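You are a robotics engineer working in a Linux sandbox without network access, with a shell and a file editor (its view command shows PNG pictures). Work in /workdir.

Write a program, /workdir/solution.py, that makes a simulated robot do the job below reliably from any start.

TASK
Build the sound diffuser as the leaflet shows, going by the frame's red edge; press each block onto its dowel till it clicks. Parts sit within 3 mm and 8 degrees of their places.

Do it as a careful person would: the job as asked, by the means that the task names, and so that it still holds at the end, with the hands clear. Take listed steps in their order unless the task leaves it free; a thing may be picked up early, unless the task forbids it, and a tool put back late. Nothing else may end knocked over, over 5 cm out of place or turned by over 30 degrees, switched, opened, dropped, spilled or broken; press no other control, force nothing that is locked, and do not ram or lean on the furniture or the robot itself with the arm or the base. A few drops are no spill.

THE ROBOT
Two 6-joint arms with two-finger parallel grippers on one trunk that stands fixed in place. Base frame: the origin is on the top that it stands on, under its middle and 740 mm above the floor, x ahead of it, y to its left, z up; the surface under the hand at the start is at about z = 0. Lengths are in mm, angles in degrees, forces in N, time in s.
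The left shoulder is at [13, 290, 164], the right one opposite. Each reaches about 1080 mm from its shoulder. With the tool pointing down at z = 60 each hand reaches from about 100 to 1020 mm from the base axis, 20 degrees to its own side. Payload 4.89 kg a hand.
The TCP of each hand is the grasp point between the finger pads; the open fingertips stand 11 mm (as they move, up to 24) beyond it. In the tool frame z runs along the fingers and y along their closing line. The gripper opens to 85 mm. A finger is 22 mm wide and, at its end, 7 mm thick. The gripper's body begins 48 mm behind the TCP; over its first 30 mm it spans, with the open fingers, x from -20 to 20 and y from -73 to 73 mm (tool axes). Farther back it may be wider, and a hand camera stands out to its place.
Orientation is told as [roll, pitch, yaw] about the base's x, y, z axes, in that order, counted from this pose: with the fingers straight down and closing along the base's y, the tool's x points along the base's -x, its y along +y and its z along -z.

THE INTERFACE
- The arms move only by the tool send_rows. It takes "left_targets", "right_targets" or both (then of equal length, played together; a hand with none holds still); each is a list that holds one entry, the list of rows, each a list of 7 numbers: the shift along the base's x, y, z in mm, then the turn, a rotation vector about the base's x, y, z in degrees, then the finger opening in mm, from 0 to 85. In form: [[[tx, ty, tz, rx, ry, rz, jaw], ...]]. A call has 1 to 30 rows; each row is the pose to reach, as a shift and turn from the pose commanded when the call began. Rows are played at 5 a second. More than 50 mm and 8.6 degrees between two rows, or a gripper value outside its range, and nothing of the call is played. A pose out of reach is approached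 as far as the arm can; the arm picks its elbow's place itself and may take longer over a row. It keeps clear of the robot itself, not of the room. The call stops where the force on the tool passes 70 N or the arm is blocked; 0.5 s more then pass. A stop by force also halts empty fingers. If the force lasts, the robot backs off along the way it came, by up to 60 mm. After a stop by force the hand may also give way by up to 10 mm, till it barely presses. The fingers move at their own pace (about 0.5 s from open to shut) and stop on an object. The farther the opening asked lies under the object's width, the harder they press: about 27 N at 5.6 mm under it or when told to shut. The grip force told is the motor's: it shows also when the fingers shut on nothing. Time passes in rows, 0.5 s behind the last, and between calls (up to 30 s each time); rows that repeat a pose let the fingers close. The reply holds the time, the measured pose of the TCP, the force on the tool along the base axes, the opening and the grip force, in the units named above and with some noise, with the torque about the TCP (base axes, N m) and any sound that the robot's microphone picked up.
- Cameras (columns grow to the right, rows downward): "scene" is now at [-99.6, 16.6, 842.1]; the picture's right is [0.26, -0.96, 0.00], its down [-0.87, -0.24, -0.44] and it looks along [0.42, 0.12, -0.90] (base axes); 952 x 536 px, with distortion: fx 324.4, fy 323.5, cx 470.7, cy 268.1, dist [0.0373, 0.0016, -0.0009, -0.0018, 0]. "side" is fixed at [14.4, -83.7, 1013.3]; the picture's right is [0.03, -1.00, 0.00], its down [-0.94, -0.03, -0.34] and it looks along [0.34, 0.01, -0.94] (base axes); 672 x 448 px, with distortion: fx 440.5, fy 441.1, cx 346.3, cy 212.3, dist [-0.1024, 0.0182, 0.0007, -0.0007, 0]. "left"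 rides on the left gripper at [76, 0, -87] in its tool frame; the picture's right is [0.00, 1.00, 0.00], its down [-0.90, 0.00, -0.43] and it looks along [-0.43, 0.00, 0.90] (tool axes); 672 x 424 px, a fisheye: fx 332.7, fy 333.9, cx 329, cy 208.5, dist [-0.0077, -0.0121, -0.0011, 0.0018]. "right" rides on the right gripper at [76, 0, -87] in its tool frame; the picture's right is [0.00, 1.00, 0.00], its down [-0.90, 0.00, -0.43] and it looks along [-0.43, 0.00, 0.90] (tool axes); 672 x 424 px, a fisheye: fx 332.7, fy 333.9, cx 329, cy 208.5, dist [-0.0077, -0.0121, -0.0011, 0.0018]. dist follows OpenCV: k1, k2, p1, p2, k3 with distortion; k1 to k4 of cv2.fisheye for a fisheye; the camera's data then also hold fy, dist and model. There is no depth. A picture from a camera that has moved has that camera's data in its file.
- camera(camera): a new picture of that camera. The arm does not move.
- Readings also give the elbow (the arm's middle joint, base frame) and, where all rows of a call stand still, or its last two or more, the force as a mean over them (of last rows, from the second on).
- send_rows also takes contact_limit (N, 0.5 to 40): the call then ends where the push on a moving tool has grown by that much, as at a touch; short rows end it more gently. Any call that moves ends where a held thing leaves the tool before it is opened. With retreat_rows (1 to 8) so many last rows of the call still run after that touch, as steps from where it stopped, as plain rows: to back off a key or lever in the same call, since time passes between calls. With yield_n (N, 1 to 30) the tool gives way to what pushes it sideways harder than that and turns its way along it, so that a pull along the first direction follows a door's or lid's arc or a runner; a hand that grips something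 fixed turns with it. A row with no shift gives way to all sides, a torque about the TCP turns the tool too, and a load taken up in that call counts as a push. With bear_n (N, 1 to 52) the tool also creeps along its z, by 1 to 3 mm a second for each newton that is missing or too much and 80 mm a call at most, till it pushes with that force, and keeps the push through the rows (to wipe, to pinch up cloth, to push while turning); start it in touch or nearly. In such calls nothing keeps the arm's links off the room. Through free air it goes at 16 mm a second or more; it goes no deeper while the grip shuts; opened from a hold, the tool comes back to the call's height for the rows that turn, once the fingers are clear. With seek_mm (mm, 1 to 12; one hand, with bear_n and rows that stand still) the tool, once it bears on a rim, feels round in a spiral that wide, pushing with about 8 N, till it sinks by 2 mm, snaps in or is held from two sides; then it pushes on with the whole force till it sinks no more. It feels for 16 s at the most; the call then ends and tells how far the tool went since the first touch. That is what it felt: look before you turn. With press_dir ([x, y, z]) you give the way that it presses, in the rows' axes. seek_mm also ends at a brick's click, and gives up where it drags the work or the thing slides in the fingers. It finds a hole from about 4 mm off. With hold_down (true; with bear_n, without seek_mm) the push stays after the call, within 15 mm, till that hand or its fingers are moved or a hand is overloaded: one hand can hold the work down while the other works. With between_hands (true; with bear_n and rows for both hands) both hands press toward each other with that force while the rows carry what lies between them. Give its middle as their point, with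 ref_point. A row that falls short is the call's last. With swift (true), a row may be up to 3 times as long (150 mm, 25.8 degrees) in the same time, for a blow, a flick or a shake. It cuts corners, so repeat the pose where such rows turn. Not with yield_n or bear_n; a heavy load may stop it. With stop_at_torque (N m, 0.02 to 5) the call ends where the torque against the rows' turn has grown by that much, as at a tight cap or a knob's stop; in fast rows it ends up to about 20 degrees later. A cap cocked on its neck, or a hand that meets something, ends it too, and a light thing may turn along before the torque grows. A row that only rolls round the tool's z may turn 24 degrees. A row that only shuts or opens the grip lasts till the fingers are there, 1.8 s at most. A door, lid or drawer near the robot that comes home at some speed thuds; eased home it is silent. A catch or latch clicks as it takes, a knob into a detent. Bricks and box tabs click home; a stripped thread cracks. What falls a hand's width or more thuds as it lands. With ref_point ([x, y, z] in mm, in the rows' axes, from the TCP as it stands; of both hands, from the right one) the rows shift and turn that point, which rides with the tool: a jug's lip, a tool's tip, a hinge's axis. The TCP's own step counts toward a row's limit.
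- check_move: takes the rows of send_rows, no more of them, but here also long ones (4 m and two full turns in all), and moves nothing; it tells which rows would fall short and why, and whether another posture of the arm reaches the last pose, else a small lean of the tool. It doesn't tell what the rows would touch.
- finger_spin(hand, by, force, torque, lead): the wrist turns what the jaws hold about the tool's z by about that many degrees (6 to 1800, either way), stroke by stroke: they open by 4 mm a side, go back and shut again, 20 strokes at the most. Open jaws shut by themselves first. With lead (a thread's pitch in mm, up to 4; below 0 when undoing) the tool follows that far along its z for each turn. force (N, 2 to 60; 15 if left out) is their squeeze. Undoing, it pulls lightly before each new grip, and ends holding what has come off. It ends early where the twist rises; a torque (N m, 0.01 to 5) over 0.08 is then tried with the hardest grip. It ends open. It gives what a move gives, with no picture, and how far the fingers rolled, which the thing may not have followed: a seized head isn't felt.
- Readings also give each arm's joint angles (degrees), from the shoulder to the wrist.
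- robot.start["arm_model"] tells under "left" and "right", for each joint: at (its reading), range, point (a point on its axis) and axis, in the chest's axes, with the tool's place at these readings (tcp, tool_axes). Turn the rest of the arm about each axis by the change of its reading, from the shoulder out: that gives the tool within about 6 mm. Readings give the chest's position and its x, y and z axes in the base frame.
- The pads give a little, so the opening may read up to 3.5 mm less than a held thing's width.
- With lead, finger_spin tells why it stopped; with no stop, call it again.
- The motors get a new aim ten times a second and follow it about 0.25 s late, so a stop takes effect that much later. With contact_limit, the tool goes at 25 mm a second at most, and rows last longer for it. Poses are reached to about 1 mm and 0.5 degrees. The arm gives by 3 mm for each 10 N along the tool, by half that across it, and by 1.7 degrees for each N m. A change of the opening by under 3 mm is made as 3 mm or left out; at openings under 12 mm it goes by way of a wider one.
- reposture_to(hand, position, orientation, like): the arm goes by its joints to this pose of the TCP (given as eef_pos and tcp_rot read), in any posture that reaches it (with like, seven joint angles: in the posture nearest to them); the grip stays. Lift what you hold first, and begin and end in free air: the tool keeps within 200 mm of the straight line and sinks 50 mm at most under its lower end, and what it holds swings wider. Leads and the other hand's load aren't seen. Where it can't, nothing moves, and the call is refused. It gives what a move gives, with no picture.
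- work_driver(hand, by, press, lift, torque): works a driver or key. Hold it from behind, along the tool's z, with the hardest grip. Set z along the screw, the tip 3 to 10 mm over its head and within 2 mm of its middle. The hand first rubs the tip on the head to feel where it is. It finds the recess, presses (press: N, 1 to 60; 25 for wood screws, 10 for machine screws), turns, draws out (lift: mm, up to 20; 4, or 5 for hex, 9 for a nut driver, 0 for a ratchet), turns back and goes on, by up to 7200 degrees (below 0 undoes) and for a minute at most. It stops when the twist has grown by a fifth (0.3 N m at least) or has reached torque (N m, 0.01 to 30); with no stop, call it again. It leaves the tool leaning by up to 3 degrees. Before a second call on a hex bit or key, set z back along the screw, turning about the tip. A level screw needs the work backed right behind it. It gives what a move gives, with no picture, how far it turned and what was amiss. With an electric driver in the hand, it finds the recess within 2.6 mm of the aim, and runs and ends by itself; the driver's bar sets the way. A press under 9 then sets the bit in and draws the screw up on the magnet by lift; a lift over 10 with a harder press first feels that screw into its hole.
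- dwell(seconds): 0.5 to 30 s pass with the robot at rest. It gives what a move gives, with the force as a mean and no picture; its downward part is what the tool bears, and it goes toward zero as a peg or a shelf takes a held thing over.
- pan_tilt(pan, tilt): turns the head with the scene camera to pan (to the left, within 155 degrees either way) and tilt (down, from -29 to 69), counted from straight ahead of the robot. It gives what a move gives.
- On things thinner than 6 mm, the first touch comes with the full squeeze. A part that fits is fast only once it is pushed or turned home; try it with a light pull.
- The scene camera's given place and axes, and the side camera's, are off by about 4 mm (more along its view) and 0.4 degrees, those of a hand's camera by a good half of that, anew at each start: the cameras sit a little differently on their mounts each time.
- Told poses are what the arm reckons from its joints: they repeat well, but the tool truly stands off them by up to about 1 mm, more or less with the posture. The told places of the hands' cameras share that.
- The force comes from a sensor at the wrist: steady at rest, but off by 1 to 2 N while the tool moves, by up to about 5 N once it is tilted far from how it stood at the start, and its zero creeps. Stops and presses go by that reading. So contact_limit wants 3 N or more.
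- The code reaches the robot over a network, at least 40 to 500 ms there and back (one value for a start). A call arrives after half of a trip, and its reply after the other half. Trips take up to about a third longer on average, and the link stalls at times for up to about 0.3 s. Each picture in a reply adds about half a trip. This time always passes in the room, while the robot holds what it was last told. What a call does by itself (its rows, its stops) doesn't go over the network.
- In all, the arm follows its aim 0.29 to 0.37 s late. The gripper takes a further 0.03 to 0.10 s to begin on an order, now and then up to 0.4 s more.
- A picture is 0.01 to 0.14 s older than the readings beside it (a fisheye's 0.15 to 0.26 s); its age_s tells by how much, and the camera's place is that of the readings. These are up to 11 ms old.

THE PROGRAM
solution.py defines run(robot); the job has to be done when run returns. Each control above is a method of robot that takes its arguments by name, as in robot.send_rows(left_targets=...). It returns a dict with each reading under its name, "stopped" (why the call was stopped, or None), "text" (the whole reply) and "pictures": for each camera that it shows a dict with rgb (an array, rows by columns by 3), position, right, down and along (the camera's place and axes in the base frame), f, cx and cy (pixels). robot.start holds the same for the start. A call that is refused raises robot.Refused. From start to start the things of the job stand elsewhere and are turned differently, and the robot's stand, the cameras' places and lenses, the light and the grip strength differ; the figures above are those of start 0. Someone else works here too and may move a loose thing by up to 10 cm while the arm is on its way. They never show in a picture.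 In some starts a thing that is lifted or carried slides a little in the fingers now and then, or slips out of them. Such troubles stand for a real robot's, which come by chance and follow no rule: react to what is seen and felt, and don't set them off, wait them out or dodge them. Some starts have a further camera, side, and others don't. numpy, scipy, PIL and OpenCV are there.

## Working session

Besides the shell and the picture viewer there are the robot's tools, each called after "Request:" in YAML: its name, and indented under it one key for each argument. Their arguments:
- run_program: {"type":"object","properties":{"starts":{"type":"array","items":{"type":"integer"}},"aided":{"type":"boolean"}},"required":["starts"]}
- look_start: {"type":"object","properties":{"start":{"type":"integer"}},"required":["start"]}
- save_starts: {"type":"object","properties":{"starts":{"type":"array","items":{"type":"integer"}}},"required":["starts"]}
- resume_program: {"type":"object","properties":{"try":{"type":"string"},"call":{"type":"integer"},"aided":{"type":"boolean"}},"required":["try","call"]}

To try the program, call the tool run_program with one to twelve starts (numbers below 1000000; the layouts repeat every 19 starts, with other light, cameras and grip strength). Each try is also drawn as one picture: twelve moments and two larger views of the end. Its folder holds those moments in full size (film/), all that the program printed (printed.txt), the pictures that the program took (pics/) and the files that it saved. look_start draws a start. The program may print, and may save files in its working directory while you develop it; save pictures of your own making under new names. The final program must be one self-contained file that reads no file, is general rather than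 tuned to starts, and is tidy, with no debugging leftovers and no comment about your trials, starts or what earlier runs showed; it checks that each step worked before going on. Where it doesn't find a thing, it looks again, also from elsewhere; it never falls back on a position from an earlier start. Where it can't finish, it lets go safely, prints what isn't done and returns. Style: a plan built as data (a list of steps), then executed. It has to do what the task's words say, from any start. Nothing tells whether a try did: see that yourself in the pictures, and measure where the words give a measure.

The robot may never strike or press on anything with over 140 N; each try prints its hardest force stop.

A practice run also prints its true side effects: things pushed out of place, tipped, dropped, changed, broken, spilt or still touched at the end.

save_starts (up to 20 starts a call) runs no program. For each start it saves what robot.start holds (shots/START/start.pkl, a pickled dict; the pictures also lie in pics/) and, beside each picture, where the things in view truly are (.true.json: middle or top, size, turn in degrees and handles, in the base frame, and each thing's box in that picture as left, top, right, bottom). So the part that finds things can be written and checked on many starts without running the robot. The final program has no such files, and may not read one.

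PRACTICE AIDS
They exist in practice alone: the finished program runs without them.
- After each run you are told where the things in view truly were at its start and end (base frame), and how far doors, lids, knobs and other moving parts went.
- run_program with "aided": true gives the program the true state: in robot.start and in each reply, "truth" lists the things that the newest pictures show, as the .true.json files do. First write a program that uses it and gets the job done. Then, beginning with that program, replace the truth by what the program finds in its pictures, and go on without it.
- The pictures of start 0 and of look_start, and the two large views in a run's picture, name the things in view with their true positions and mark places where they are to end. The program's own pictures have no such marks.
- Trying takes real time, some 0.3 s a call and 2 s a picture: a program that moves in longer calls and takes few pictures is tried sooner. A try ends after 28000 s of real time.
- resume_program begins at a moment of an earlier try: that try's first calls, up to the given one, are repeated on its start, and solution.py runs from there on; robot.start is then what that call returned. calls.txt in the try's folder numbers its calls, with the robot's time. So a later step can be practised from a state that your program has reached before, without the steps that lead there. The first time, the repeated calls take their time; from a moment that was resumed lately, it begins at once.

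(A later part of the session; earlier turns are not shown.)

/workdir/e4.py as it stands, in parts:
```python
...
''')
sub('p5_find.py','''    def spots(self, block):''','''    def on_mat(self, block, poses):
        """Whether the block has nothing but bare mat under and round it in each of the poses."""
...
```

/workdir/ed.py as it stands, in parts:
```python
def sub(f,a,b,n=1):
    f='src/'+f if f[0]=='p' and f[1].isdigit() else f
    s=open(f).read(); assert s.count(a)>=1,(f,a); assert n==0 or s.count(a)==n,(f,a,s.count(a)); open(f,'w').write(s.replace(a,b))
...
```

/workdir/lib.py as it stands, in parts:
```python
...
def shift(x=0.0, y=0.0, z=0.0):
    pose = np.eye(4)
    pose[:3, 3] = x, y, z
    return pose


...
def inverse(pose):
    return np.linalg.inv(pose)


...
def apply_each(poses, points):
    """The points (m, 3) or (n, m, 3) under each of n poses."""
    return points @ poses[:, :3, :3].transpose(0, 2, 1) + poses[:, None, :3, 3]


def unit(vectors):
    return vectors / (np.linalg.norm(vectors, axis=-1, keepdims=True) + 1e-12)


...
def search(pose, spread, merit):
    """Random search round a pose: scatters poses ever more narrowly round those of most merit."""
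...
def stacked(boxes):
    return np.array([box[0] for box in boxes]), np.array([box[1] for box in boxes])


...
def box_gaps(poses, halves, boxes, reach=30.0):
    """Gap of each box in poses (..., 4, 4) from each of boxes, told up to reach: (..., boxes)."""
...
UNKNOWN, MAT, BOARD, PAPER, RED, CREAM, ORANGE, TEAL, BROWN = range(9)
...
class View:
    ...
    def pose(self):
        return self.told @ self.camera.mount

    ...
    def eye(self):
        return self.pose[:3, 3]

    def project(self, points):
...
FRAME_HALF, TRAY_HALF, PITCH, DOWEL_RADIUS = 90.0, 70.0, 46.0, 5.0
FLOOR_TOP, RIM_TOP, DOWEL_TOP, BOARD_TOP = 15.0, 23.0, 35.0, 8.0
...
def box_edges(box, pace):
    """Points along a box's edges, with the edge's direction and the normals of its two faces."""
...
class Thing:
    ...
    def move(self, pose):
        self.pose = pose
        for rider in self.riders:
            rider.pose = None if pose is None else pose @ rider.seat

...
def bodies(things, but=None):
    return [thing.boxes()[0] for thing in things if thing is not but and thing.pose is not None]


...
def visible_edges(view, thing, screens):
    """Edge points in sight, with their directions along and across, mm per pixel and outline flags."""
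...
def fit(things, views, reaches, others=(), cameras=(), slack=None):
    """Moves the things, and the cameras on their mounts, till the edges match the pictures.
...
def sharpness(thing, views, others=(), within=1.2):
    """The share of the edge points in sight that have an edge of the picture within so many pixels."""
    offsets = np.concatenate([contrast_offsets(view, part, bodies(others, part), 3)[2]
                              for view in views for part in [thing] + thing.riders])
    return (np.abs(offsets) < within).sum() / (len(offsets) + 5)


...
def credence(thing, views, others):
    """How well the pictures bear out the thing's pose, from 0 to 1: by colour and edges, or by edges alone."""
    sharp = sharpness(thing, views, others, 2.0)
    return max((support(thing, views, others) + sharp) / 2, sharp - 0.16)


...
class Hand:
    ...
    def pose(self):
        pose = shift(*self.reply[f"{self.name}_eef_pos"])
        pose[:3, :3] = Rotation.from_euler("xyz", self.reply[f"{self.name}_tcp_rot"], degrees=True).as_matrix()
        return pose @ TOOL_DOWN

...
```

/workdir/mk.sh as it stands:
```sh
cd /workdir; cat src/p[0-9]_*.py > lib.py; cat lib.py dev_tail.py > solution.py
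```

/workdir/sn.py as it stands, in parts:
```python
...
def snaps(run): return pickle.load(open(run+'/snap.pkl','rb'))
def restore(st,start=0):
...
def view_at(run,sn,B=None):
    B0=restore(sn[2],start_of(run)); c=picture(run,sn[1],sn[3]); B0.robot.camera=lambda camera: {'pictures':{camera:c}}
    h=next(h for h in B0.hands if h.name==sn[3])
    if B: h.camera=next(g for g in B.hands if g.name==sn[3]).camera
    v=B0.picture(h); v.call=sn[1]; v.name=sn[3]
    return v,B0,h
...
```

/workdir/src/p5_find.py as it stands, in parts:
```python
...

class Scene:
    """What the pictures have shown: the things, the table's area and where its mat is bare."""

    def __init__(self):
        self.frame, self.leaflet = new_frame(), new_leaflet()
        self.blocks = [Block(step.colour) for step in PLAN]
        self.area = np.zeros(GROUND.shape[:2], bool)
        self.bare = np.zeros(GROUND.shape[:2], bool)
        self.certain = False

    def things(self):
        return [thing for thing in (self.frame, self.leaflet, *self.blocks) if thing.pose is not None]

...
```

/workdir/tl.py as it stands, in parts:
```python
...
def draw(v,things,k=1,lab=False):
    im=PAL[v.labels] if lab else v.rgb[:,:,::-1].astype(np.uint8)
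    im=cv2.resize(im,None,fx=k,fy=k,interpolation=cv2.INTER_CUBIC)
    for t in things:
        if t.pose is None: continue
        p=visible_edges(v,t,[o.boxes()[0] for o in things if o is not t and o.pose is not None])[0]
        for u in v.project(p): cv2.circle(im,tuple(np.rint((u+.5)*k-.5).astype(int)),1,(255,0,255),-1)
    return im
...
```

```bash
cd /workdir && cat src/p7_work.py; cat dev_tail.py drop_tail.py mkdrop.sh sn.py t11.py
```

```text
# ---------------------------------------------------------------- the work

# Tool poses for a survey, as (x, y, z, yaw) of the left hand; the right hand's are mirrored about y = 50.
NEAR_TOUR = [(300, 285, 300, 90), (280, 285, 330, 0), (300, 285, 300, -90),
             (300, 50, 250, -90), (300, 50, 300, 0), (300, 50, 250, 90)]
WIDE_TOUR = [(240, 150, 330, 30), (420, 480, 380, 90), (520, 430, 380, 0), (400, 330, 380, -60),
             (330, 110, 340, 150), (260, 20, 320, -140)]
# Where a block is aimed from its seat, attempt by attempt, and how hard it is then pressed.
DITHER = [(0, 0), (0.7, 0.7), (-0.7, -0.7), (0.7, -0.7), (-0.7, 0.7), (0, 0), (1.5, 0), (0, 1.5), (-1.5, 0), (0, -1.5)]
PRESSES = (25.0, 38.0, 52.0, 52.0)
MOVES_PER_STEP, SURVEYS = 16, 3


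class Builder:
    """Carries out the steps. Whatever goes amiss raises Mishap, and recover then looks at everything anew."""

    def __init__(self, robot):
        self.robot = robot
        self.hands = [Hand(robot, "right"), Hand(robot, "left")]
        self.scene = Scene()
        self.planner = Planner(self.scene, self.hands)
        self.calibrated = False

    # ---- going and looking

    def travel(self, hand, goal):
        """Takes the hand to the goal, the other hand parked. Tells whether there was a clear way."""
        other = next(other for other in self.hands if other is not hand)
        path = self.planner.route(hand, hand.aim, goal, hand.opening, hand.held, hand.in_hand)
        if path is None:
            return False
        self.park(other)
        hand.follow(path, 35.0 if hand.held else 45.0)
        return True

    def park(self, hand):
        if not hand.parked:
            paths = (self.planner.route(hand, hand.aim, hand.parking, hand.opening, room=room)
                     for room in (ROOM, ROOM / 2, ROOM / 4))
            path = next(filter(None, paths), None)
            if path is None:
                raise Mishap(f"the {hand.name} hand has no clear way back")
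            hand.follow(path)
        hand.standby = PARKED

    def rise(self, hand, level):
        """Lifts the hand straight up to the level, or as far as it reaches."""
        path = line(hand.aim, raised(hand.aim, max(level - hand.aim[2, 3], 0)))
        path = path[:np.append(hand.arm.solve(path)[1] > -3, False).argmin()]
        if path and distance(hand.aim, path[-1])[0] > 5:
            hand.follow(path, 30.0)

    def picture(self, hand):
        view = View(self.robot.camera(camera=hand.name)["pictures"][hand.name], hand.camera, hand.pose @ hand.lens)
        other = next(other for other in self.hands if other is not hand)
        (root, root_radii), (balls, radii) = hand.arm.balls(hand.joints[None])[0], other.arm.all_balls(other.joints)
        fingers = [(hand.pose @ pose, half) for pose, half in hand_boxes(min(hand.gap, OPEN))[:7]]
        view.blank(fingers, np.vstack([root[0], balls]), np.concatenate([root_radii, radii]))
        return view

    def look(self, hand):
        """A new picture, in which the held block is measured and the other things are checked."""
        view, block = self.picture(hand), hand.held
        if block:
            block.pose = hand.pose @ hand.in_hand
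            if not hand.gripping or measure_in_hand(block, view, hand.pose) < 0.4:
                raise Mishap(f"the {block.name} is not in the hand as it should be")
            hand.in_hand = inverse(hand.pose) @ block.pose
        for thing in self.scene.movable() if self.scene.certain else []:
            if thing is not block and has_moved(thing, view, self.scene.things()):
                raise Mishap(f"the {thing.name} has moved")
        return view

    def refit(self, thing, view, slack):
        fit([thing], [view], (10, 6, 3, 2, 2), self.scene.things(), slack=slack)
        if sharpness(thing, [view], self.scene.things(), 2.0) < 0.5:
            raise Mishap(f"the {thing.name} is not where it was")

    def survey(self):
        """Looks over the table with both hands till all things are found, from more places if need be."""
        self.scene.certain = False
        for tour in (NEAR_TOUR, NEAR_TOUR + WIDE_TOUR, WIDE_TOUR + NEAR_TOUR):
            views = []
            for hand in sorted(self.hands, key=lambda hand: (hand.parked, hand.name)):
                side = 1 if hand.name == "left" else -1
                for x, y, z, yaw in tour:
                    if self.travel(hand, shift(x, 50 + side * (y - 50), z) @ turn(Z, side * yaw) @ TOOL_DOWN):
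                        views.append(self.picture(hand))
            self.scene.update(views, [] if self.calibrated else [hand.camera for hand in self.hands])
            if self.scene.certain:
                self.calibrated = True
                return
        raise Mishap("not found: " + ", ".join(thing.name for thing in self.scene.missing()))

    def inspect(self, block):
        """Looks closely at an end of the block, to learn which end is bored."""
        seen_from = []
        for hand, pose in self.planner.viewpoints(block):
            eye = (pose @ hand.lens)[:3, 3]
            if any(np.linalg.norm(eye - earlier) < 110 for earlier in seen_from) or not self.travel(hand, pose):
                continue
            view = self.look(hand)
            self.refit(block, view, [3] * 6)
            read_bore(block, view, self.scene.things())
            seen_from.append(eye)
            if block.bore_known or len(seen_from) == 3:
                return

    # ---- handling a block

    def take(self, block, pick):
        """Grips the block and lifts it. Tells whether it did; it does not if a close look changes the plan."""
        hand = pick.hand
        hand.opening = pick.opening
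        if not self.travel(hand, block.pose @ pick.grasp @ shift(z=-BACK_OFF)):
            raise Mishap(f"there is no clear way to the {block.name}")
        view, planned = self.look(hand), block.pose
        self.refit(block, view, [4] * 6)
        choose_axis(block, [view], self.scene.things())
        read_bore(block, view, self.scene.things())
        off, askew = distance(planned, block.pose)
        if off > 4 or askew > 6:
            return False
        goal = block.pose @ pick.grasp
        hand.straight(goal @ shift(z=-BACK_OFF))
        block.handled += 1
        if hand.feel(goal, 6.0):
            hand.failures.append(goal)
            self.withdraw(hand)
            raise Mishap(f"the fingers met something on the way to the {block.name}")
        hand.set_jaw(GRIP)
        hand.held, hand.in_hand = block, inverse(hand.pose) @ block.pose
        if not hand.gripping:
            hand.failures.append(goal)
            self.let_go(hand, pick.opening - block.width_in(hand.in_hand))
            self.withdraw(hand)
            raise Mishap(f"the fingers did not close on the {block.name}")
        hand.straight(self.planner.lifted(hand, block, hand.aim), 15.0)
        self.look(hand)
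        return True

    def withdraw(self, hand):
        hand.straight(hand.aim @ shift(z=-BACK_OFF))

    def let_go(self, hand, play):
        """Opens the fingers till they are wider than the block by play."""
        block, in_hand = hand.held, hand.in_hand
        block.pose = hand.pose @ in_hand
        hand.held = hand.in_hand = None
        hand.set_jaw(min(block.width_in(in_hand) + play, OPEN))

    def set_down(self, hand):
        """Leaves the held block on the bare mat: upright if the hand can, or else lying."""
        block = hand.held
        spots = self.scene.spots(block)
        rests = (rest for upright in (True, False)
                 for rest in itertools.islice(self.planner.rests(hand, block, hand.in_hand, spots, upright), 25))
        rest = next((rest for rest in rests if self.travel(hand, raised(rest, LIFT) @ inverse(hand.in_hand))), None)
        if rest is None:
            raise Mishap(f"there is no room to set down the {block.name}")
        self.look(hand)
        hand.straight(raised(rest, 12) @ inverse(hand.in_hand))
        for _ in range(3):
            touched = hand.feel(raised(rest, -8) @ inverse(hand.in_hand), 4.0, 2.0)
            self.look(hand)
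            if touched and abs((block.pose - rest)[2, 3]) < 6:
                break
        else:
            self.scene.bare &= np.linalg.norm(GROUND - rest[:3, 3] * [1, 1, 0], axis=-1) > 25
            raise Mishap(f"the {block.name} did not come to rest on the mat")
        self.let_go(hand, 25.0)
        self.withdraw(hand)

    def lower(self, hand, seat, dither):
        """Lowers the held block past its neighbours and onto its dowel. Tells whether it went all the way."""
        block, frame = hand.held, self.scene.frame
        tops = {FLOOR_TOP + rider.height for rider in frame.riders
                if np.abs(rider.seat - seat)[:2, 3].max() < 1.5 * PITCH}

        def pose_at(height, level):
            aside = shift(*dither, height - FLOOR_TOP) @ self.planner.leeway(block, seat, level)
            return frame.pose @ aside @ seat @ inverse(hand.in_hand)

        def down():
            return hand.clicked or hand.gripping and hand.pose[2, 3] < pose_at(FLOOR_TOP + 6, DOWEL_TOP)[2, 3]

        for level in sorted(tops | {DOWEL_TOP}, reverse=True):
            if hand.feel(pose_at(level + 4, level), 6.0):
                return down()
            hand.square_up()
            if level > DOWEL_TOP and hand.feel(pose_at(level - 6, level), 5.0, 2.0):
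                return down()
        if not hand.feel(pose_at(DOWEL_TOP - 10, DOWEL_TOP), 12.0, 1.5):
            hand.feel(pose_at(FLOOR_TOP - 4, DOWEL_TOP), 7.0, 2.0)
        if hand.gripping and not down():
            hand.seek()
        return down()

    def mount(self, hand, place):
        """Sets the held block onto the dowel at this place and lets go."""
        block, frame = hand.held, self.scene.frame
        seat = next((seat for seat in self.planner.seats(hand, block, hand.in_hand, place)
                     if self.travel(hand, self.over(seat) @ inverse(hand.in_hand))), None)
        if seat is None:
            raise Mishap(f"the {block.name} cannot be brought over its dowel")
        hand.clicked = False
        for dither in DITHER:
            self.refit(frame, self.look(hand), [5, 5, 1.0, 0.1, 0.1, 3])
            if not any(np.allclose(seat, other) for other in self.planner.seats(hand, block, hand.in_hand, place)):
                raise Mishap(f"the {block.name} has shifted too far in the hand")
            start = hand.aim
            if self.lower(hand, seat, dither):
                break
            hand.straight(raised(hand.aim, start[2, 3] - hand.aim[2, 3]), 10.0)
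        else:
            block.bore_known = False
            raise Mishap(f"the {block.name} does not go onto its dowel")
        block.seat = seat
        frame.riders.append(block)
        self.let_go(hand, RELEASE - WIDTH)
        frame.move(frame.pose)
        hand.straight(raised(hand.aim, OVERLAP + 22))
        block.pressed = block.clicked = hand.clicked

    def press_home(self, block):
        """Presses on the mounted block's top with the shut fingers, ever harder till it clicks."""
        tops = block.pose @ shift(z=block.height / 2 + fingertip(0.0)) @ QUARTERS @ TOOL_DOWN
        for hand in sorted(self.hands, key=lambda hand: hand.parked):
            hand.opening, hand.clicked = 0.0, False
            top = next((top for top in tops[np.argsort(self.planner.effort(hand, tops))]
                        if self.travel(hand, raised(top, 14))), None)
            if top is not None:
                break
            hand.opening = OPEN
        else:
            raise Mishap(f"no hand reaches the top of the {block.name}")
        if not hand.feel(raised(top, -8), 6.0, 2.5) and not hand.clicked:
            raise Mishap(f"the {block.name} is not on its dowel")
        for force in PRESSES:
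            if not hand.clicked:
                hand.press(force)
        block.pressed, block.clicked = True, hand.clicked
        hand.opening = OPEN
        hand.straight(raised(top, 50))

    # ---- choosing what to do

    def workable(self, block, pick, goals):
        """Whether the hand gets to the pick, and from there with the block to one of the first few goals."""
        hand, grip = pick.hand, block.pose @ pick.grasp
        return (any(self.planner.route(hand, self.planner.lifted(hand, block, grip), goal @ pick.grasp, GRIP,
                                       block, inverse(pick.grasp)) for goal in itertools.islice(goals, 3))
                and self.planner.route(hand, hand.aim, grip @ shift(z=-BACK_OFF), pick.opening) is not None)

    def over(self, seat):
        """The pose in which a block waits over its seat, clear of all that is on the frame."""
        top = max([DOWEL_TOP] + [FLOOR_TOP + rider.height for rider in self.scene.frame.riders])
        return raised(self.scene.frame.pose @ seat, top + 22 - FLOOR_TOP)

    def mounting_pick(self, block, place):
        """A way to take the upright block from which the same hand can set it onto its dowel."""
        for pick in self.planner.picks(block, top_grasps(block)) if block.upright else []:
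            if self.workable(block, pick, map(self.over, self.planner.seats(pick.hand, block, inverse(pick.grasp), place))):
                return pick
        return None

    def moving_pick(self, block, grasps, upright):
        """A way to take the block from which the same hand can leave it on the bare mat, upright or lying."""
        pick_slant = np.degrees(np.arccos(np.clip(-(block.pose @ grasps)[:, 2, 2], -1, 1)))
        lean = -grasps[:, 2, 2] if upright else np.hypot(grasps[:, 0, 2], grasps[:, 1, 2])
        rest_slant = np.degrees(np.arccos(np.clip(lean, -1, 1)))
        backed = np.linalg.norm(grasps[:, :2, 3], axis=1) / np.maximum(np.linalg.norm(grasps[:, :2, 2], axis=1), 0.1)
        costs = (pick_slant ** 2 + rest_slant ** 2) / 1500 + np.abs(grasps[:, 2, 3]) / 25 + backed / 12
        spots, usable = self.scene.spots(block), rest_slant < 91
        for pick in self.planner.picks(block, grasps[usable], costs[usable])[:80]:
            rests = self.planner.rests(pick.hand, block, inverse(pick.grasp), spots, upright)
            if self.workable(block, pick, (raised(rest, LIFT) for rest in rests)):
                return pick
        return None

    def move_aside(self, block):
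        """Moves the block to the bare mat, upright if that can be done. Tells whether there was a way."""
        if not (block.bore_known or block.upright):
            self.inspect(block)
        pick = (self.moving_pick(block, side_grasps(block), upright=True)
                or self.moving_pick(block, side_grasps(block), upright=False)
                or self.moving_pick(block, end_grasps(block), upright=False))
        if pick and self.take(block, pick):
            self.set_down(pick.hand)
        return pick is not None

    def advance(self, step):
        """Makes one move toward the step: presses or mounts a block, stands one up, or clears the way to one."""
        if self.rider_at(step.place):
            return self.press_home(self.rider_at(step.place))
        blocks = sorted((block for block in self.scene.loose() if block.colour == step.colour),
                        key=lambda block: (block.handled // 4, not block.upright))
        for block in blocks:
            pick = self.mounting_pick(block, step.place)
            if pick:
                if self.take(block, pick):
                    self.mount(pick.hand, step.place)
                return
            if self.move_aside(block):
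                return
        neighbours = [other for other in self.scene.loose() if other not in blocks]
        neighbours.sort(key=lambda other: distance(other.pose, blocks[0].pose)[0] + 100 * other.handled)
        if not any(self.move_aside(other) for other in neighbours[:3]):
            raise Mishap(f"no {step.colour} block can be reached")

    def empty(self, hand):
        """Sets down what the hand holds, if need be just where it is, and lifts the hand clear."""
        if hand.held and hand.gripping:
            with contextlib.suppress(Mishap):
                self.rise(hand, 220.0)
                self.set_down(hand)
        if hand.held:
            if hand.gripping:
                hand.feel(raised(hand.aim, -hand.aim[2, 3]), 4.0)
            self.let_go(hand, RELEASE - WIDTH)
        self.rise(hand, SAFE_LEVEL if self.calibrated else 400.0)
        hand.opening = OPEN

    def recover(self):
        """Gets the hands empty and clear, and finds all things anew."""
        for hand in self.hands:
            self.empty(hand)
            if not self.calibrated:
                hand.standby = hand.joints
        if not self.calibrated:
            with contextlib.suppress(Mishap):
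                self.park(self.hands[0])
            for hand in reversed(self.hands):
                self.park(hand)
        self.survey()

    def rider_at(self, place):
        return next((rider for rider in self.scene.frame.riders
                     if np.allclose(rider.seat[:2, 3], np.multiply(place, PITCH))), None)

    def carry_out(self, step):
        """Tells whether the step got done."""
        self.planner.whim, vain_surveys = 0.0, 0
        for hand in self.hands:
            hand.failures.clear()
        for _ in range(MOVES_PER_STEP):
            try:
                if not self.scene.certain:
                    if vain_surveys == SURVEYS:
                        break
                    vain_surveys += 1
                    self.recover()
                    vain_surveys = 0
                self.advance(step)
            except (Mishap, self.robot.Refused) as mishap:
                print(f"The {step.colour} block for {step.place}: {mishap}.")
                self.scene.certain = False
                self.planner.whim += 0.15
            if self.rider_at(step.place) and self.rider_at(step.place).pressed:
                return True
        return False

    def finish(self):
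        for hand in self.hands:
            with contextlib.suppress(Mishap, self.robot.Refused):
                if not hand.parked:
                    self.empty(hand)
                    self.park(hand)


def run(robot):
    builder = Builder(robot)
    for step in PLAN:
        if not builder.carry_out(step):
            break
    builder.finish()
    for step in PLAN:
        block = builder.rider_at(step.place)
        if not (block and block.clicked):
            print(f"Not done: the {step.colour} block for {step.place} "
                  + ("has not clicked." if block else "is not on its dowel."))


# ======== development logging
import time as _time, pickle as _pickle
np.set_printoptions(precision=2,suppress=True,linewidth=200)
_LOG=open('log.txt','w'); _N=[0]; _T=[0.]; _SNAP=[]
def _log(*a):
    print('%d t%.0f'%(_N[0],_T[0]),*a,file=_LOG,flush=True)
class _Proxy:
    def __init__(s,r): s._r=r; s.start=r.start; s.Refused=r.Refused
    def __getattr__(s,n):
        f=getattr(s._r,n)
        def g(**k):
            if _N[0]>900: raise SystemExit('too long')
            _N[0]+=1; r=f(**k); _T[0]=r.get('time_s',_T[0]); s.last=r
            if n=='send_rows':
                h='left' if 'left_targets' in k else 'right'
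                o={a:b for a,b in k.items() if 'targets' not in a}
                _log('   rows',h[0],len(k[h+'_targets'][0]),o or '',r[h+'_eef_pos'],r[h+'_tcp_rot'],'F',r[h+'_contact_force'],'gap',r[h+'_finger_gap'],(r['stopped'] or '').replace('the force on the tool changed by as much as was asked','CONTACT').split('; the commanded')[0].split('hand): ')[-1][:90],[l for l in r['text'].splitlines() if l.startswith('heard')] or '')
            return r
        return g
def _state(B):
    sc=B.scene
    return dict(things=[(t.name,t.pose,getattr(t,'seat',None),getattr(t,'bore_known',None)) for t in [sc.frame,sc.leaflet]+sc.blocks],area=np.packbits(sc.area),bare=np.packbits(sc.bare),certain=sc.certain,
        hands={h.name:dict(reply={k:v for k,v in h.reply.items() if k.startswith(h.name)},aim=h.aim,opening=h.opening,lens=h.lens,standby=h.standby,mount=h.camera.mount,mat=h.camera.mat,held=h.held and sc.blocks.index(h.held),in_hand=h.in_hand) for h in B.hands})
def _wrap(cls,name,after=None):
    f=getattr(cls,name)
    def g(self,*a,**k):
        _log(name,*[getattr(x,'name',x if isinstance(x,(tuple,bool,str)) and not isinstance(x,Pick) else '') for x in a]); t=_time.process_time()
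        if name in('advance','recover'): _SNAP.append((name,_N[0],_state(self)))
        try: r=f(self,*a,**k)
        except Mishap as m:
            if not getattr(m,'told',0): _log('!!',name,m); m.told=1
            raise
        if after: after(self,r,*a)
        return r
    setattr(cls,name,g)
_pc=Builder.picture
def _picture(self,hand):
    v=_pc(self,hand); _SNAP.append(('picture',_N[0],_state(self),hand.name)); return v
Builder.picture=_picture
def _sv(self,r):
    for t in self.scene.movable(): _log('    ',t.name,t.pose[:3,3],t.pose[:3,2])
def _lk(self,v,hand):
    if hand.held: _log('     inhand',hand.in_hand[:3,3],hand.in_hand[:3,2],hand.in_hand[:3,0])
for _n in('inspect','take','set_down','mount','lower','press_home','recover','advance','move_aside'): _wrap(Builder,_n)
_wrap(Builder,'survey',_sv); _wrap(Builder,'look',_lk)
_rf=Builder.refit
def _refit(self,t,v,slack):
    p=t.pose
    try: _rf(self,t,v,slack)
    finally: _log('     refit',t.name,step_between(p,t.pose),'sharp %.2f'%sharpness(t,[v],self.scene.things(),2.0)); _SNAP.append(('refit',_N[0],_state(self)))
Builder.refit=_refit
_hc=hole_contrast
def hole_contrast(b,e,v,o):
    r=_hc(b,e,v,o)
    if r is not None:
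        _log('     hole',b.name,e,'%.2f'%r)
        g=np.arange(-24,24,.6); U,V=np.meshgrid(g,g)
        cv2.imwrite('hole_%d_%s_%.2f.png'%(_N[0],b.colour,r),v.colours_at(v.project(apply(b.pose,np.stack([U,V,0*U+e*b.height/2],-1)))).clip(0,255)[:,:,::-1].astype(np.uint8))
    return r
_mi=measure_in_hand
def measure_in_hand(b,v,t):
    r=_mi(b,v,t); _log('     inhand sharp %.2f'%r); return r
_run=run
def run(robot):
    try: _run(_Proxy(robot))
    except SystemExit as e: print('dev cut:',e)
    finally: _log('end cpu %.0f'%_time.process_time()); _pickle.dump(_SNAP,open('snap.pkl','wb'))

_rng=np.random.default_rng(); _dropped=set(); _fo=Hand.follow; _in_mount=[0]
def _follow(self,path,speed=45.0):
    b=self.held
    if b is not None and _in_mount[0] and len(path)>12 and id(b) not in _dropped and _rng.random()<DROP_P:
        _dropped.add(id(b))
        d=np.array([np.linalg.norm(p[:2,3]-path[-1][:2,3]) for p in path]); want=_rng.uniform(*DROP_AT)
        k=max(int(np.argmax(d<=want)),3); rows=paced(self.aim,path[:k],speed)
        self.send(rows[:-2] or rows); self.opening=56.; self.send(rows[-2:]+rows[-1:]); self.set_jaw(GRIP)
        _log('DROP',b.name,self.pose[:3,3]); raise Mishap('forced drop')
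    _in_mount[0]=0
    return _fo(self,path,speed)
Hand.follow=_follow
_mo=Builder.mount
def _mount(self,hand,place):
    _in_mount[0]=1
    try: return _mo(self,hand,place)
    finally: _in_mount[0]=0
Builder.mount=_mount
cd /workdir; sh mk.sh; sed -i 's/_N\[0\]>900/_N[0]>1300/' solution.py; echo "DROP_P=$1; DROP_AT=($2,$3)" >> solution.py; cat drop_tail.py >> solution.py
# restore a Builder from a dev snapshot
from tl import *
import pickle,json,glob,os,re
class FakeRobot:
    class Refused(Exception): pass
def snaps(run): return pickle.load(open(run+'/snap.pkl','rb'))
def restore(st,start=0):
    r=FakeRobot(); r.start=dict(cam.load(start%19)); B=Builder(r); sc=B.scene; B.calibrated=True
    for t,(n,p,seat,bk) in zip([sc.frame,sc.leaflet]+sc.blocks,st['things']):
        t.pose=p
        if isinstance(t,Block):
            t.seat=seat; t.bore_known=bk
            if seat is not None: sc.frame.riders.append(t); t.pressed=t.clicked=True
    for k in('area','bare'): setattr(sc,k,np.unpackbits(st[k])[:sc.area.size].reshape(sc.area.shape).astype(bool))
    sc.certain=st['certain']
    for h in B.hands:
        d=st['hands'][h.name]; h.reply=d['reply']; h.aim=d['aim']; h.opening=d['opening']; h.lens=d['lens']; h.standby=d['standby']; h.camera.mount=d['mount']; h.camera.mat=d['mat']
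        h.held=None if d['held'] is None else sc.blocks[d['held']]; h.in_hand=d['in_hand']
    return B
def start_of(run): return int(re.search(r'start(\d+)',run)[1])
_F={}
def picture(run,call,name):
    if run not in _F:
        calls=[int(l.split()[0]) for l in open(run+'/calls.txt') if 'camera' in l]
        fs=[f for f in sorted(glob.glob(run+'/pics/*.json'),key=lambda f:int(os.path.basename(f).split('_')[0])) if not os.path.basename(f).startswith('000') and 'true' not in f]
        _F[run]=dict(zip(calls,fs))
    f=_F[run][call]; assert name in f; c=json.load(open(f)); c['rgb']=cv2.imread(f[:-5]+'.png')[:,:,::-1]; return c
def view_at(run,sn,B=None):
    B0=restore(sn[2],start_of(run)); c=picture(run,sn[1],sn[3]); B0.robot.camera=lambda camera: {'pictures':{camera:c}}
    h=next(h for h in B0.hands if h.name==sn[3])
    if B: h.camera=next(g for g in B.hands if g.name==sn[3]).camera
    v=B0.picture(h); v.call=sn[1]; v.name=sn[3]
    return v,B0,h
def at(run,call,kind=None): return [s for s in snaps(run) if s[1]<=call and kind in(None,s[0])][-1]
def tcp(p,r):
    m=shift(*p); m[:3,:3]=Rotation.from_euler('xyz',r,degrees=True).as_matrix(); return m@TOOL_DOWN
from t10 import *
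def terms(B,hand,poses,opening,but):
    joints,spare=hand.arm.solve(poses); root,forearm,wrist,_=hand.arm.balls(joints); sc=B.scene
    th=stacked(sc.boxes(but)); hp=stacked(HEAD_POST); parts=stacked(hand_boxes(opening))
    other=[o for o in B.hands if o is not hand][0]
    c,r=other.arm.all_balls(PARKED); idle=(c[None],r)
    T={'hand':box_gaps(poses[:,None]@parts[0],parts[1],th),'boards':box_gaps(poses[:,None]@parts[0],parts[1],stacked([BOARDS])),'post':box_gaps(poses[:,None]@parts[0],parts[1],hp),'reach':(18+7*spare)[:,None,None]}
    for n,(c,r) in zip(('root','fore','wrist'),((root[0][:,4:],root[1][4:]),forearm,wrist)):
        T[n+'-thing']=point_gaps(c,stacked(sc.boxes(but)+[BOARDS]))-r[:,None]-4; T[n+'-post']=point_gaps(c,hp)-r[:,None]-4
    for n,(c,r) in zip(('root','fore','idle'),(root,forearm,idle)): T['hand-'+n]=point_gaps(apply_each(inverse(poses),c),parts)-r[:,None]-4
    for n,((c,r),(o,z)) in zip(['wrist-root','wrist-idle','fore-idle'],((wrist,root),(wrist,idle),(forearm,idle))): T[n]=np.linalg.norm(c[:,:,None]-o[:,None],axis=-1)-r[:,None]-z-4
    return {n:t.min((1,2)) for n,t in T.items()},joints
def explain(B,hand,poses,opening,but,lim=8):
    T,J=terms(B,hand,np.array(poses),opening,but)
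    for i,p in enumerate(poses): print('   ',hand.name,p[:3,3].round(),p[:3,2],J[i].round(),{n:round(t[i]) for n,t in T.items() if t[i]<lim})
```

```bash
cd /workdir && sh mk.sh && ls runs | tail -30; cat tl.py t21.py dry.py rs.py ed.py all4.sh t4.py
```

```text
007_start18
008_start0
009_start0
010_start0
011_start0
012_start1
012_start15
012_start4
012_start5
013_start14
013_start17
013_start23
013_start24
013_start9
014_start17
015_start2
015_start3
015_start36
015_start6
015_start7
015_start8
016_start29
016_start30
016_start31
016_start32
016_start35
016_start37
017_start0
017_start1
017_start12
from lib import *
import cam
from mont import tile
np.set_printoptions(precision=2,suppress=True,linewidth=170)
PAL=np.array([[0,0,0],[90,160,90],[90,70,70],[255,255,255],[0,0,255],[150,230,250],[0,130,255],[200,200,0],[30,60,120]],np.uint8)
def mkview(c,cams,arms,opening=85):
    v=View(c,cams[c['name']],told_pose(c)); v.name=c['name']; v.file=c.get('file')
    boxes=[];J={n:PARKED for n in arms}
    if c['name']!='scene':
        C=shift(76,0,-87); C[:3,:3]=np.transpose([[0,1,0],[-.903,0,-.4297],[-.4297,0,.903]])
        tool=v.told@inverse(C); v.tool=tool
        boxes=[(tool@p,h) for p,h in hand_boxes(opening)[:7]]
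        J[c['name']]=arms[c['name']].solve([tool])[0][0]
    B=[arms[n].balls(J[n][None])[0] for n in arms]
    v.blank(boxes,np.vstack([b[0][0] for b in B]),np.concatenate([b[1] for b in B]))
    return v
def newcams():
    return {n:Camera() for n in('left','right')}
def getviews(s):
    st=cam.load(s); arms={n:Arm(n,st) for n in('left','right')}; cams=newcams()
    return [mkview(c,cams,arms) for k,c in enumerate(cam.survey(s)) if k not in(0,7,14)],cams
def draw(v,things,k=1,lab=False):
    im=PAL[v.labels] if lab else v.rgb[:,:,::-1].astype(np.uint8)
    im=cv2.resize(im,None,fx=k,fy=k,interpolation=cv2.INTER_CUBIC)
    for t in things:
        if t.pose is None: continue
        p=visible_edges(v,t,[o.boxes()[0] for o in things if o is not t and o.pose is not None])[0]
        for u in v.project(p): cv2.circle(im,tuple(np.rint((u+.5)*k-.5).astype(int)),1,(255,0,255),-1)
    return im
def loadfit(s):
    import pickle
    views,cams=getviews(s); P,M=pickle.load(open(f'/workdir/v/fit{s}.pkl','rb'))
    for n in M: cams[n].mount=M[n]
    things=[]
    for n,p in P:
        t=new_frame() if n=='frame' else new_leaflet() if n=='leaflet' else Block(n.split()[0])
        t.pose=p; things.append(t)
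    return views,cams,things
from sn import *
import sys
ims=[]
for a in sys.argv[1:]:
    run,call=a.split(':'); run=glob.glob('runs/'+run)[0]; S=snaps(run); i=[k for k,s in enumerate(S) if s[0]=='picture' and s[1]<=int(call)][-1]
    v,B,h=view_at(run,S[i])
    if h.held:
        h.held.pose=h.pose@h.in_hand; print('%.2f'%measure_in_hand(h.held,v,h.pose),(inverse(h.pose)@h.held.pose)[:3,3])
    ims.append(draw(v,B.scene.things()))
if len(ims)%2: ims.append(ims[0]*0)
cv2.imwrite('v/b.png',np.vstack([np.hstack(ims[i:i+2]) for i in range(0,len(ims),2)]))
# kinematic dry run of the planner with perfect perception
from t10 import *
import lib
def reply(h,pose,gap):
    r=dict(h.reply); n=h.name
    r[n+'_eef_pos']=pose[:3,3]; r[n+'_tcp_rot']=Rotation.from_matrix((pose@TOOL_DOWN)[:3,:3]).as_euler('xyz',degrees=True)
    r[n+'_joint angles']=np.insert(h.arm.solve([pose])[0][0],2,0); r[n+'_finger_gap']=gap; h.reply=r; h.aim=pose
def send(h,poses,**o):
    reply(h,poses[-1],(h.held.width_in(h.in_hand) if h.held else 45) if h.opening==GRIP else h.opening)
    if 'bear_n' in o: h.clicked=True
    if o.get('contact_limit')==4.0: reply(h,raised(poses[-1],8),h.gap); return False
    if 'contact_limit' in o and h.opening==0: return False
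    return True
Hand.send=send; Hand.gripping=property(lambda h: h.held is not None); import warnings; warnings.simplefilter('ignore')
def dry(s,seed=0,prep=None,verbose=False):
    B=setup(s); sc=B.scene; rng=np.random.default_rng(seed); B.calibrated=True; out=[]
    for h in B.hands: reply(h,h.parking,85)
    for b in sc.blocks:
        if not b.upright and rng.random()<.5: b.pose=b.pose@turn(X,180)
        b.bore_known=True
    if prep: prep(B,rng)
    B.look=lambda h: setattr(h.held,'pose',h.pose@h.in_hand) if h.held else None
    B.refit=lambda *a: None; lib.read_bore=lib.choose_axis=lambda *a: None
    def survey(): sc.certain=True; out.append('!')
    B.survey=survey
    lg=B.let_go
    def let_go(h,o):
        b=h.held; lg(h,o)
        out.append(b.colour[0].upper()+h.name[0] if b.seat is not None else b.colour[0]+h.name[0]+('^' if b.upright else '_')+('%s'%b.pose[:2,3].round() if verbose else ''))
    B.let_go=let_go; t=time.process_time()
    ok=all(B.carry_out(st) for st in PLAN); B.finish()
    return ok,' '.join(out),round(time.process_time()-t),B
if __name__=='__main__':
    lib.MOVES_PER_STEP=9
    for s in map(int,sys.argv[1:]): print(s,*dry(s)[:3],flush=True)
# run summary
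import re,sys,glob,numpy as np
for run in sys.argv[1:]:
    L=open(run+'/log.txt').read().splitlines(); prev=None; slides=[]; holes=[]; ms=[]
    for l in L:
        if ' take ' in l: prev=None
        m=re.search(r'inhand \[(.*?)\] \[(.*?)\]',l)
        if m:
            c=np.array((m[1]+' '+m[2]).split(),float)
            if prev is not None and (np.abs(c-prev)[:3].max()>2 or np.abs(c-prev)[3:].max()>.05): slides.append((int(l.split()[0]),(c-prev).round(2)[[0,2,3]].tolist()))
            prev=c
        m=re.search(r'hole .* ([\d.]+)$',l)
        if m and 1.25<float(m[1])<5: holes.append((int(l.split()[0]),float(m[1])))
        if '!!' in l: ms.append(int(l.split()[0]))
    T='\n'.join(L)
    print(run[5:],'snaps',T.count('snap'),'seeks',T.count('seek_mm'),'lowers',T.count(' lower '),'thud',T.count('thud'),'mishaps',ms,'slides',slides,'holes',holes,L[-1].split()[-1])
def sub(f,a,b,n=1):
    f='src/'+f if f[0]=='p' and f[1].isdigit() else f
    s=open(f).read(); assert s.count(a)>=1,(f,a); assert n==0 or s.count(a)==n,(f,a,s.count(a)); open(f,'w').write(s.replace(a,b))
def swap(f,start,nxt,new):
    f='src/'+f; s=open(f).read(); i=s.index(start); j=s.index(nxt,i+5) if nxt else len(s); open(f,'w').write(s[:i]+new+s[j:])
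(OMP_NUM_THREADS=1 python3 $1 0 1 2 3 4 5 6 7 8 9 > v/o1 2>&1 & OMP_NUM_THREADS=1 python3 $1 10 11 12 13 14 15 16 17 18 > v/o2 2>&1; wait); cat v/o1 v/o2
from tl import *
import sys,time,pickle
for s in map(int,sys.argv[1:]):
    views,cams=getviews(s); T=cam.truth(s)
    t0=time.time()
    sc=Scene(); sc.update(views,list(cams.values())); things=sc.things(); fr=sc.frame; lf=sc.leaflet
    if sc.missing(): print(s,'MISSING',[t.name for t in sc.missing()]); continue
    E=np.array([min(np.linalg.norm(b.pose[:3,3]-t['centre']) for t in T if t['name'].startswith(b.colour)) for b in sc.blocks])
    print(s,'fr %.2f leaf %.2f blocks %.2f err %.1f t %.0f'%(credence(fr,views,things),credence(lf,views,things),min(credence(b,views,things) for b in sc.blocks),E.max(),time.time()-t0),[(t.name,k) for t in things for k,v in enumerate(views) if has_moved(t,v,things)],end=' | ')
    pickle.dump(([(t.name,t.pose) for t in things],{n:c.mount for n,c in cams.items()}),open(f'v/fit{s}.pkl','wb'))
    pickle.dump(sc,open(f'v/scene{s}.pkl','wb'))
```

```bash
cd /workdir && cat > t23.py <<'E'
from sn import *
run='runs/017_start0'
S=snaps(run)
print([(s[0][0],s[1]) for s in S])
i=[k for k,s in enumerate(S) if s[0]=='recover'][1]
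P=[s for s in S[i:] if s[0]=='picture'][:12]
B=restore(S[i][2],0)
ims=[]
for s in P:
    v,_,h=view_at(run,s,B); ims.append(draw(v,[B.scene.frame]))
cv2.imwrite('v/b.png',np.vstack([np.hstack([ims[a],ims[b]]) for a,b in((3,4),(5,9),(10,11))]))
E
python3 t23.py; cat t10.py
```

```text
[('r', 0), ('p', 7), ('p', 9), ('p', 11), ('p', 13), ('p', 15), ('p', 17), ('p', 22), ('p', 24), ('p', 26), ('p', 28), ('p', 30), ('p', 32), ('a', 32), ('p', 34), ('r', 34), ('p', 39), ('p', 41), ('r', 41), ('a', 46), ('a', 50), ('p', 52), ('r', 52), ('p', 57), ('r', 61), ('p', 66), ('p', 68), ('p', 70), ('p', 72), ('p', 74), ('p', 76), ('p', 81), ('p', 83), ('p', 85), ('p', 87), ('p', 89), ('p', 91), ('p', 93), ('p', 95), ('p', 97), ('p', 99), ('p', 101), ('p', 103), ('p', 105), ('p', 107), ('p', 109), ('p', 111), ('p', 113), ('p', 117), ('p', 119), ('p', 121), ('p', 123), ('p', 125), ('p', 127), ('p', 129), ('p', 131), ('p', 133), ('p', 135), ('p', 137), ('p', 139), ('p', 142), ('p', 144), ('p', 146), ('p', 148), ('p', 150), ('p', 152), ('p', 155), ('p', 157), ('p', 159), ('p', 161), ('p', 163), ('p', 165), ('p', 169), ('p', 171), ('p', 173), ('p', 175), ('p', 177), ('p', 180), ('p', 182), ('p', 184), ('p', 186), ('p', 188), ('p', 190), ('r', 190), ('p', 193), ('p', 195), ('p', 197), ('p', 199), ('p', 201), ('p', 203), ('p', 208), ('p', 210), ('p', 212), ('p', 214), ('p', 216), ('p', 218), ('p', 220), ('p', 222), ('p', 224), ('p', 226), ('p', 228), ('p', 230), ('p', 232), ('p', 234), ('p', 236), ('p', 238), ('p', 240), ('p', 242), ('p', 246), ('p', 248), ('p', 250), ('p', 252), ('p', 254), ('p', 256), ('p', 258), ('p', 260), ('p', 262), ('p', 264), ('p', 266), ('p', 269), ('p', 271), ('p', 273), ('p', 275), ('p', 277), ('p', 280), ('p', 282), ('p', 284), ('p', 286), ('p', 288), ('p', 290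), ('p', 294), ('p', 296), ('p', 298), ('p', 300), ('p', 302), ('p', 304), ('p', 307), ('p', 309), ('p', 311), ('p', 313), ('p', 315), ('p', 317), ('r', 317), ('p', 320), ('p', 322), ('p', 324), ('p', 326), ('p', 328), ('p', 330), ('p', 335), ('p', 337), ('p', 339), ('p', 341), ('p', 343), ('p', 345), ('p', 347), ('p', 349), ('p', 351), ('p', 353), ('p', 355), ('p', 357), ('p', 359), ('p', 361), ('p', 363), ('p', 365), ('p', 367), ('p', 371), ('p', 373), ('p', 375), ('p', 377), ('p', 379), ('p', 381), ('p', 383), ('p', 385), ('p', 387), ('p', 389), ('p', 391), ('p', 393), ('p', 396), ('p', 398), ('p', 400), ('p', 402), ('p', 404), ('p', 406), ('p', 409), ('p', 411), ('p', 413), ('p', 415), ('p', 417), ('p', 419), ('p', 423), ('p', 425), ('p', 427), ('p', 429), ('p', 431), ('p', 434), ('p', 436), ('p', 438), ('p', 440), ('p', 442), ('p', 444)]
from tl import *
import sys,time,pickle
class R:
    class Refused(Exception): pass
def setup(s):
    r=R(); r.start=dict(cam.load(s)); B=Builder(r)
    B.scene=B.planner.scene=pickle.load(open(f'v/scene{s}.pkl','rb'))
    for h in B.hands:
        h.aim=h.parking; h.standby=PARKED; r.start[f'{h.name}_joint angles']=np.insert(PARKED,2,0)
    return B
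if __name__=='__main__':
  for s,k in ((1,3),(2,2),(3,2),(4,3),(13,3),(17,1),(18,3),(2,0),(8,0),(12,0)):
    B=setup(s); sc=B.scene; b=sc.blocks[k]
    for o in sc.blocks[:k]: o.pose=None
    G=side_grasps(b,range(-165,181,15)); P=b.pose@G; u=(P[:,2,2]<-.3)&(np.abs(P[:,2,1])<.75); P=P[u]
    print(s,b.colour,b.pose[:3,3].round(),'axis',b.pose[:3,2],len(P),'picks',len(B.planner.picks(b,G)),'top',len(B.planner.picks(b,top_grasps(b))),'near',sorted((round(float(box_gaps(b.pose[None],b.half,stacked(o.boxes()[:1]),60)[0,0])),o.name[:2]) for o in sc.things() if o is not b)[:2])
    for h in B.hands:
        J,ok=h.arm.solve(P); g=B.planner.clearance(h,P,55,b)
        T=stacked(sc.boxes(b)+[BOARDS]); pa=stacked(hand_boxes(55)); gh=box_gaps(P[:,None]@pa[0],pa[1],T).min((1,2))
        i=g.argmax(); print('    ',h.name,'reach',ok.sum(),'best %.1f'%g.max(),'hand-only ok',(gh>3).sum(),'both',((gh>3)&ok).sum(),'all',(g>3).sum(),J[i].round())
```

View /workdir/v/b.png

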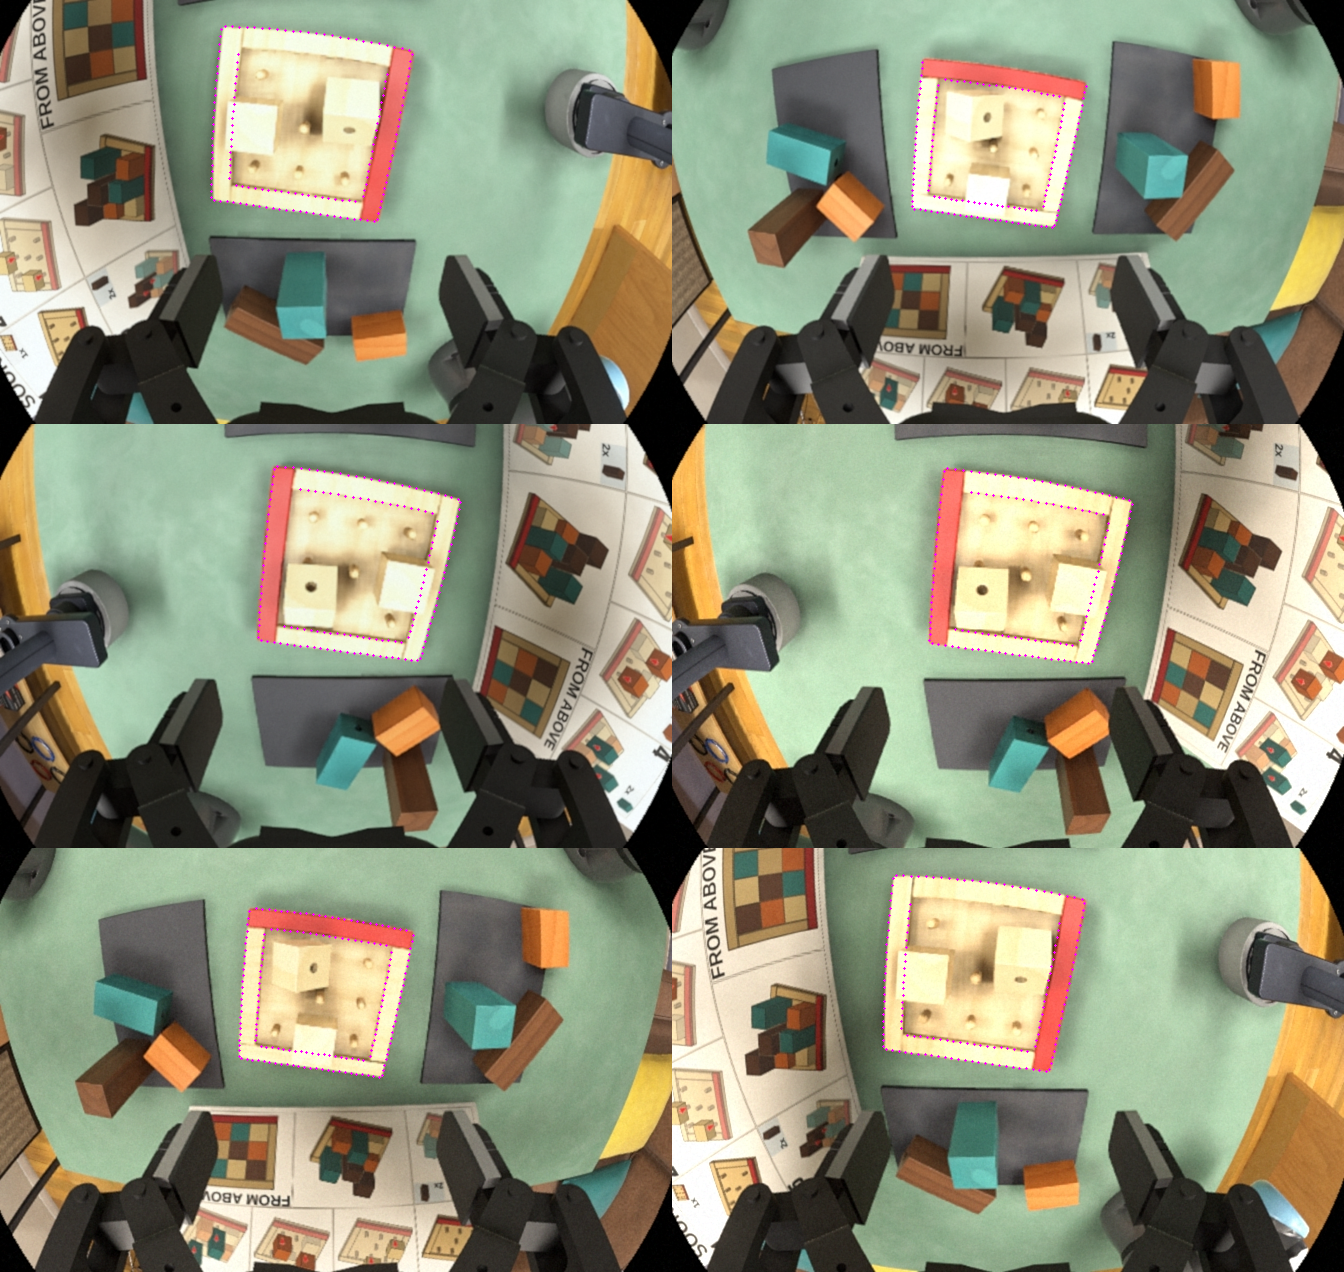

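```bash
cd /workdir && cat > e5.py <<'E'
from ed import *
sub('p5_find.py','''class Scene:
    """What''','''def edge_chart(view, known):
    """The edges in a picture that no known thing accounts for, as complex numbers of twice their angle."""
    down, right = np.gradient(cv2.GaussianBlur(view.rgb, (0, 0), 1.0).mean(-1))
    along = 1j * right - down
    taken = (view.labels == UNKNOWN).astype(np.uint8)
    for thing in known:
        for pixel in view.project(visible_edges(view, thing, bodies(known, thing))[0]):
            cv2.circle(taken, np.rint(pixel).astype(int).tolist(), 5, 1, -1)
    chart = along ** 2 / (np.abs(along) ** 2 + 6) * (1 - taken)
    return np.dstack([cv2.GaussianBlur(part, (0, 0), 2.5) for part in (chart.real, chart.imag)]).astype(np.float32)


def edge_guesses(block, frame, views, known):
    """Poses on the frame in which the block's edges meet edges in the pictures, whatever the colours."""
    views = sorted(views, key=lambda view: np.linalg.norm(view.eye - frame.pose[:3, 3]))[:8]
    charts, taken = [edge_chart(view, known) for view in views], stacked(bodies(known))
    marks, along, *faces = np.moveaxis(box_edges(block.parts[0], 1.0)[7::15], 1, 0)

    def meeting(poses):
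        merit = np.minimum(box_gaps(poses, block.half, taken).min(1) + 9, 0)
        for view, chart in zip(views, charts):
            sight = apply_each(inverse(poses), view.eye[None]) - marks
            facing = np.max([(sight * face).sum(-1) > 0 for face in faces], 0)
            pixels, ahead = (view.project(apply_each(poses, points)) for points in (marks, marks + along))
            found = cv2.remap(chart, pixels.astype(np.float32), None, cv2.INTER_NEAREST) @ [1, 1j]
            merit += (facing * (found * (unit(ahead - pixels) @ [1, -1j]) ** 2).real).sum(1)
        return merit

    ticks = np.arange(-FRAME_HALF + 15, FRAME_HALF, 30)
    starts = [frame.pose @ shift(x, y, DOWEL_TOP + 18) for x, y in itertools.product(ticks, ticks)]
    poses = np.array([search(start, [12, 12, 9, 35, 35, 35], meeting) for start in starts])
    return poses[np.argsort(-meeting(poses))[:6]]


class Scene:
    """What''')
E
python3 e5.py; sh mk.sh; cat > t24.py <<'E'
from sn import *
import time
run='runs/017_start0'
S=snaps(run)
i=[k for k,s in enumerate(S) if s[0]=='recover'][1]
P=[s for s in S[i:] if s[0]=='picture'][:12]
B=restore(S[i][2],0); sc=B.scene
views=[view_at(run,s,B)[0] for s in P]
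b=sc.blocks[0] if sc.blocks[0].seat is None else sc.blocks[1]; b.pose=None; known=sc.things()
t=time.time(); G=edge_guesses(b,sc.frame,views,known); print(time.time()-t)
best=(0,)
for g in G:
    b.move(g); fit([b],views,(3,3,2,2),known); c=credence(b,views,known); s=sharpness(b,views,known,2.0)
    print(g[:3,3],b.pose[:3,3],b.pose[:3,2],'%.2f %.2f %.2f'%(c,s,sharpness(b,views,known)))
    best=max(best,(s,id(g),b.pose),key=lambda t:t[0])
b.pose=best[2]
cv2.imwrite('v/b.png',np.vstack([np.hstack([draw(views[a],sc.things(),2)[:560,300:1000] for a in r]) for r in((3,4),(5,11))]))
E
python3 t24.py
```

```text
12.624027013778687
[283.17  22.23  44.96] [282.31  21.62  45.2 ] [0.07 0.73 0.68] 0.75 0.91 0.89
[281.99  23.17  47.  ] [282.31  20.39  45.84] [-0.05 -0.73  0.68] 0.63 0.79 0.73
[282.03  22.66  48.55] [282.35  21.42  45.8 ] [-0.03 -0.63  0.77] 0.66 0.82 0.77
[282.19  22.04  53.57] [282.27  21.07  48.6 ] [-0.04 -0.75  0.66] 0.67 0.83 0.68
[282.19  19.26  50.5 ] [282.31  21.61  45.23] [0.07 0.73 0.68] 0.75 0.91 0.89
[283.6   19.32  45.24] [282.27  20.11  45.59] [-0.05 -0.72  0.69] 0.62 0.78 0.74
```

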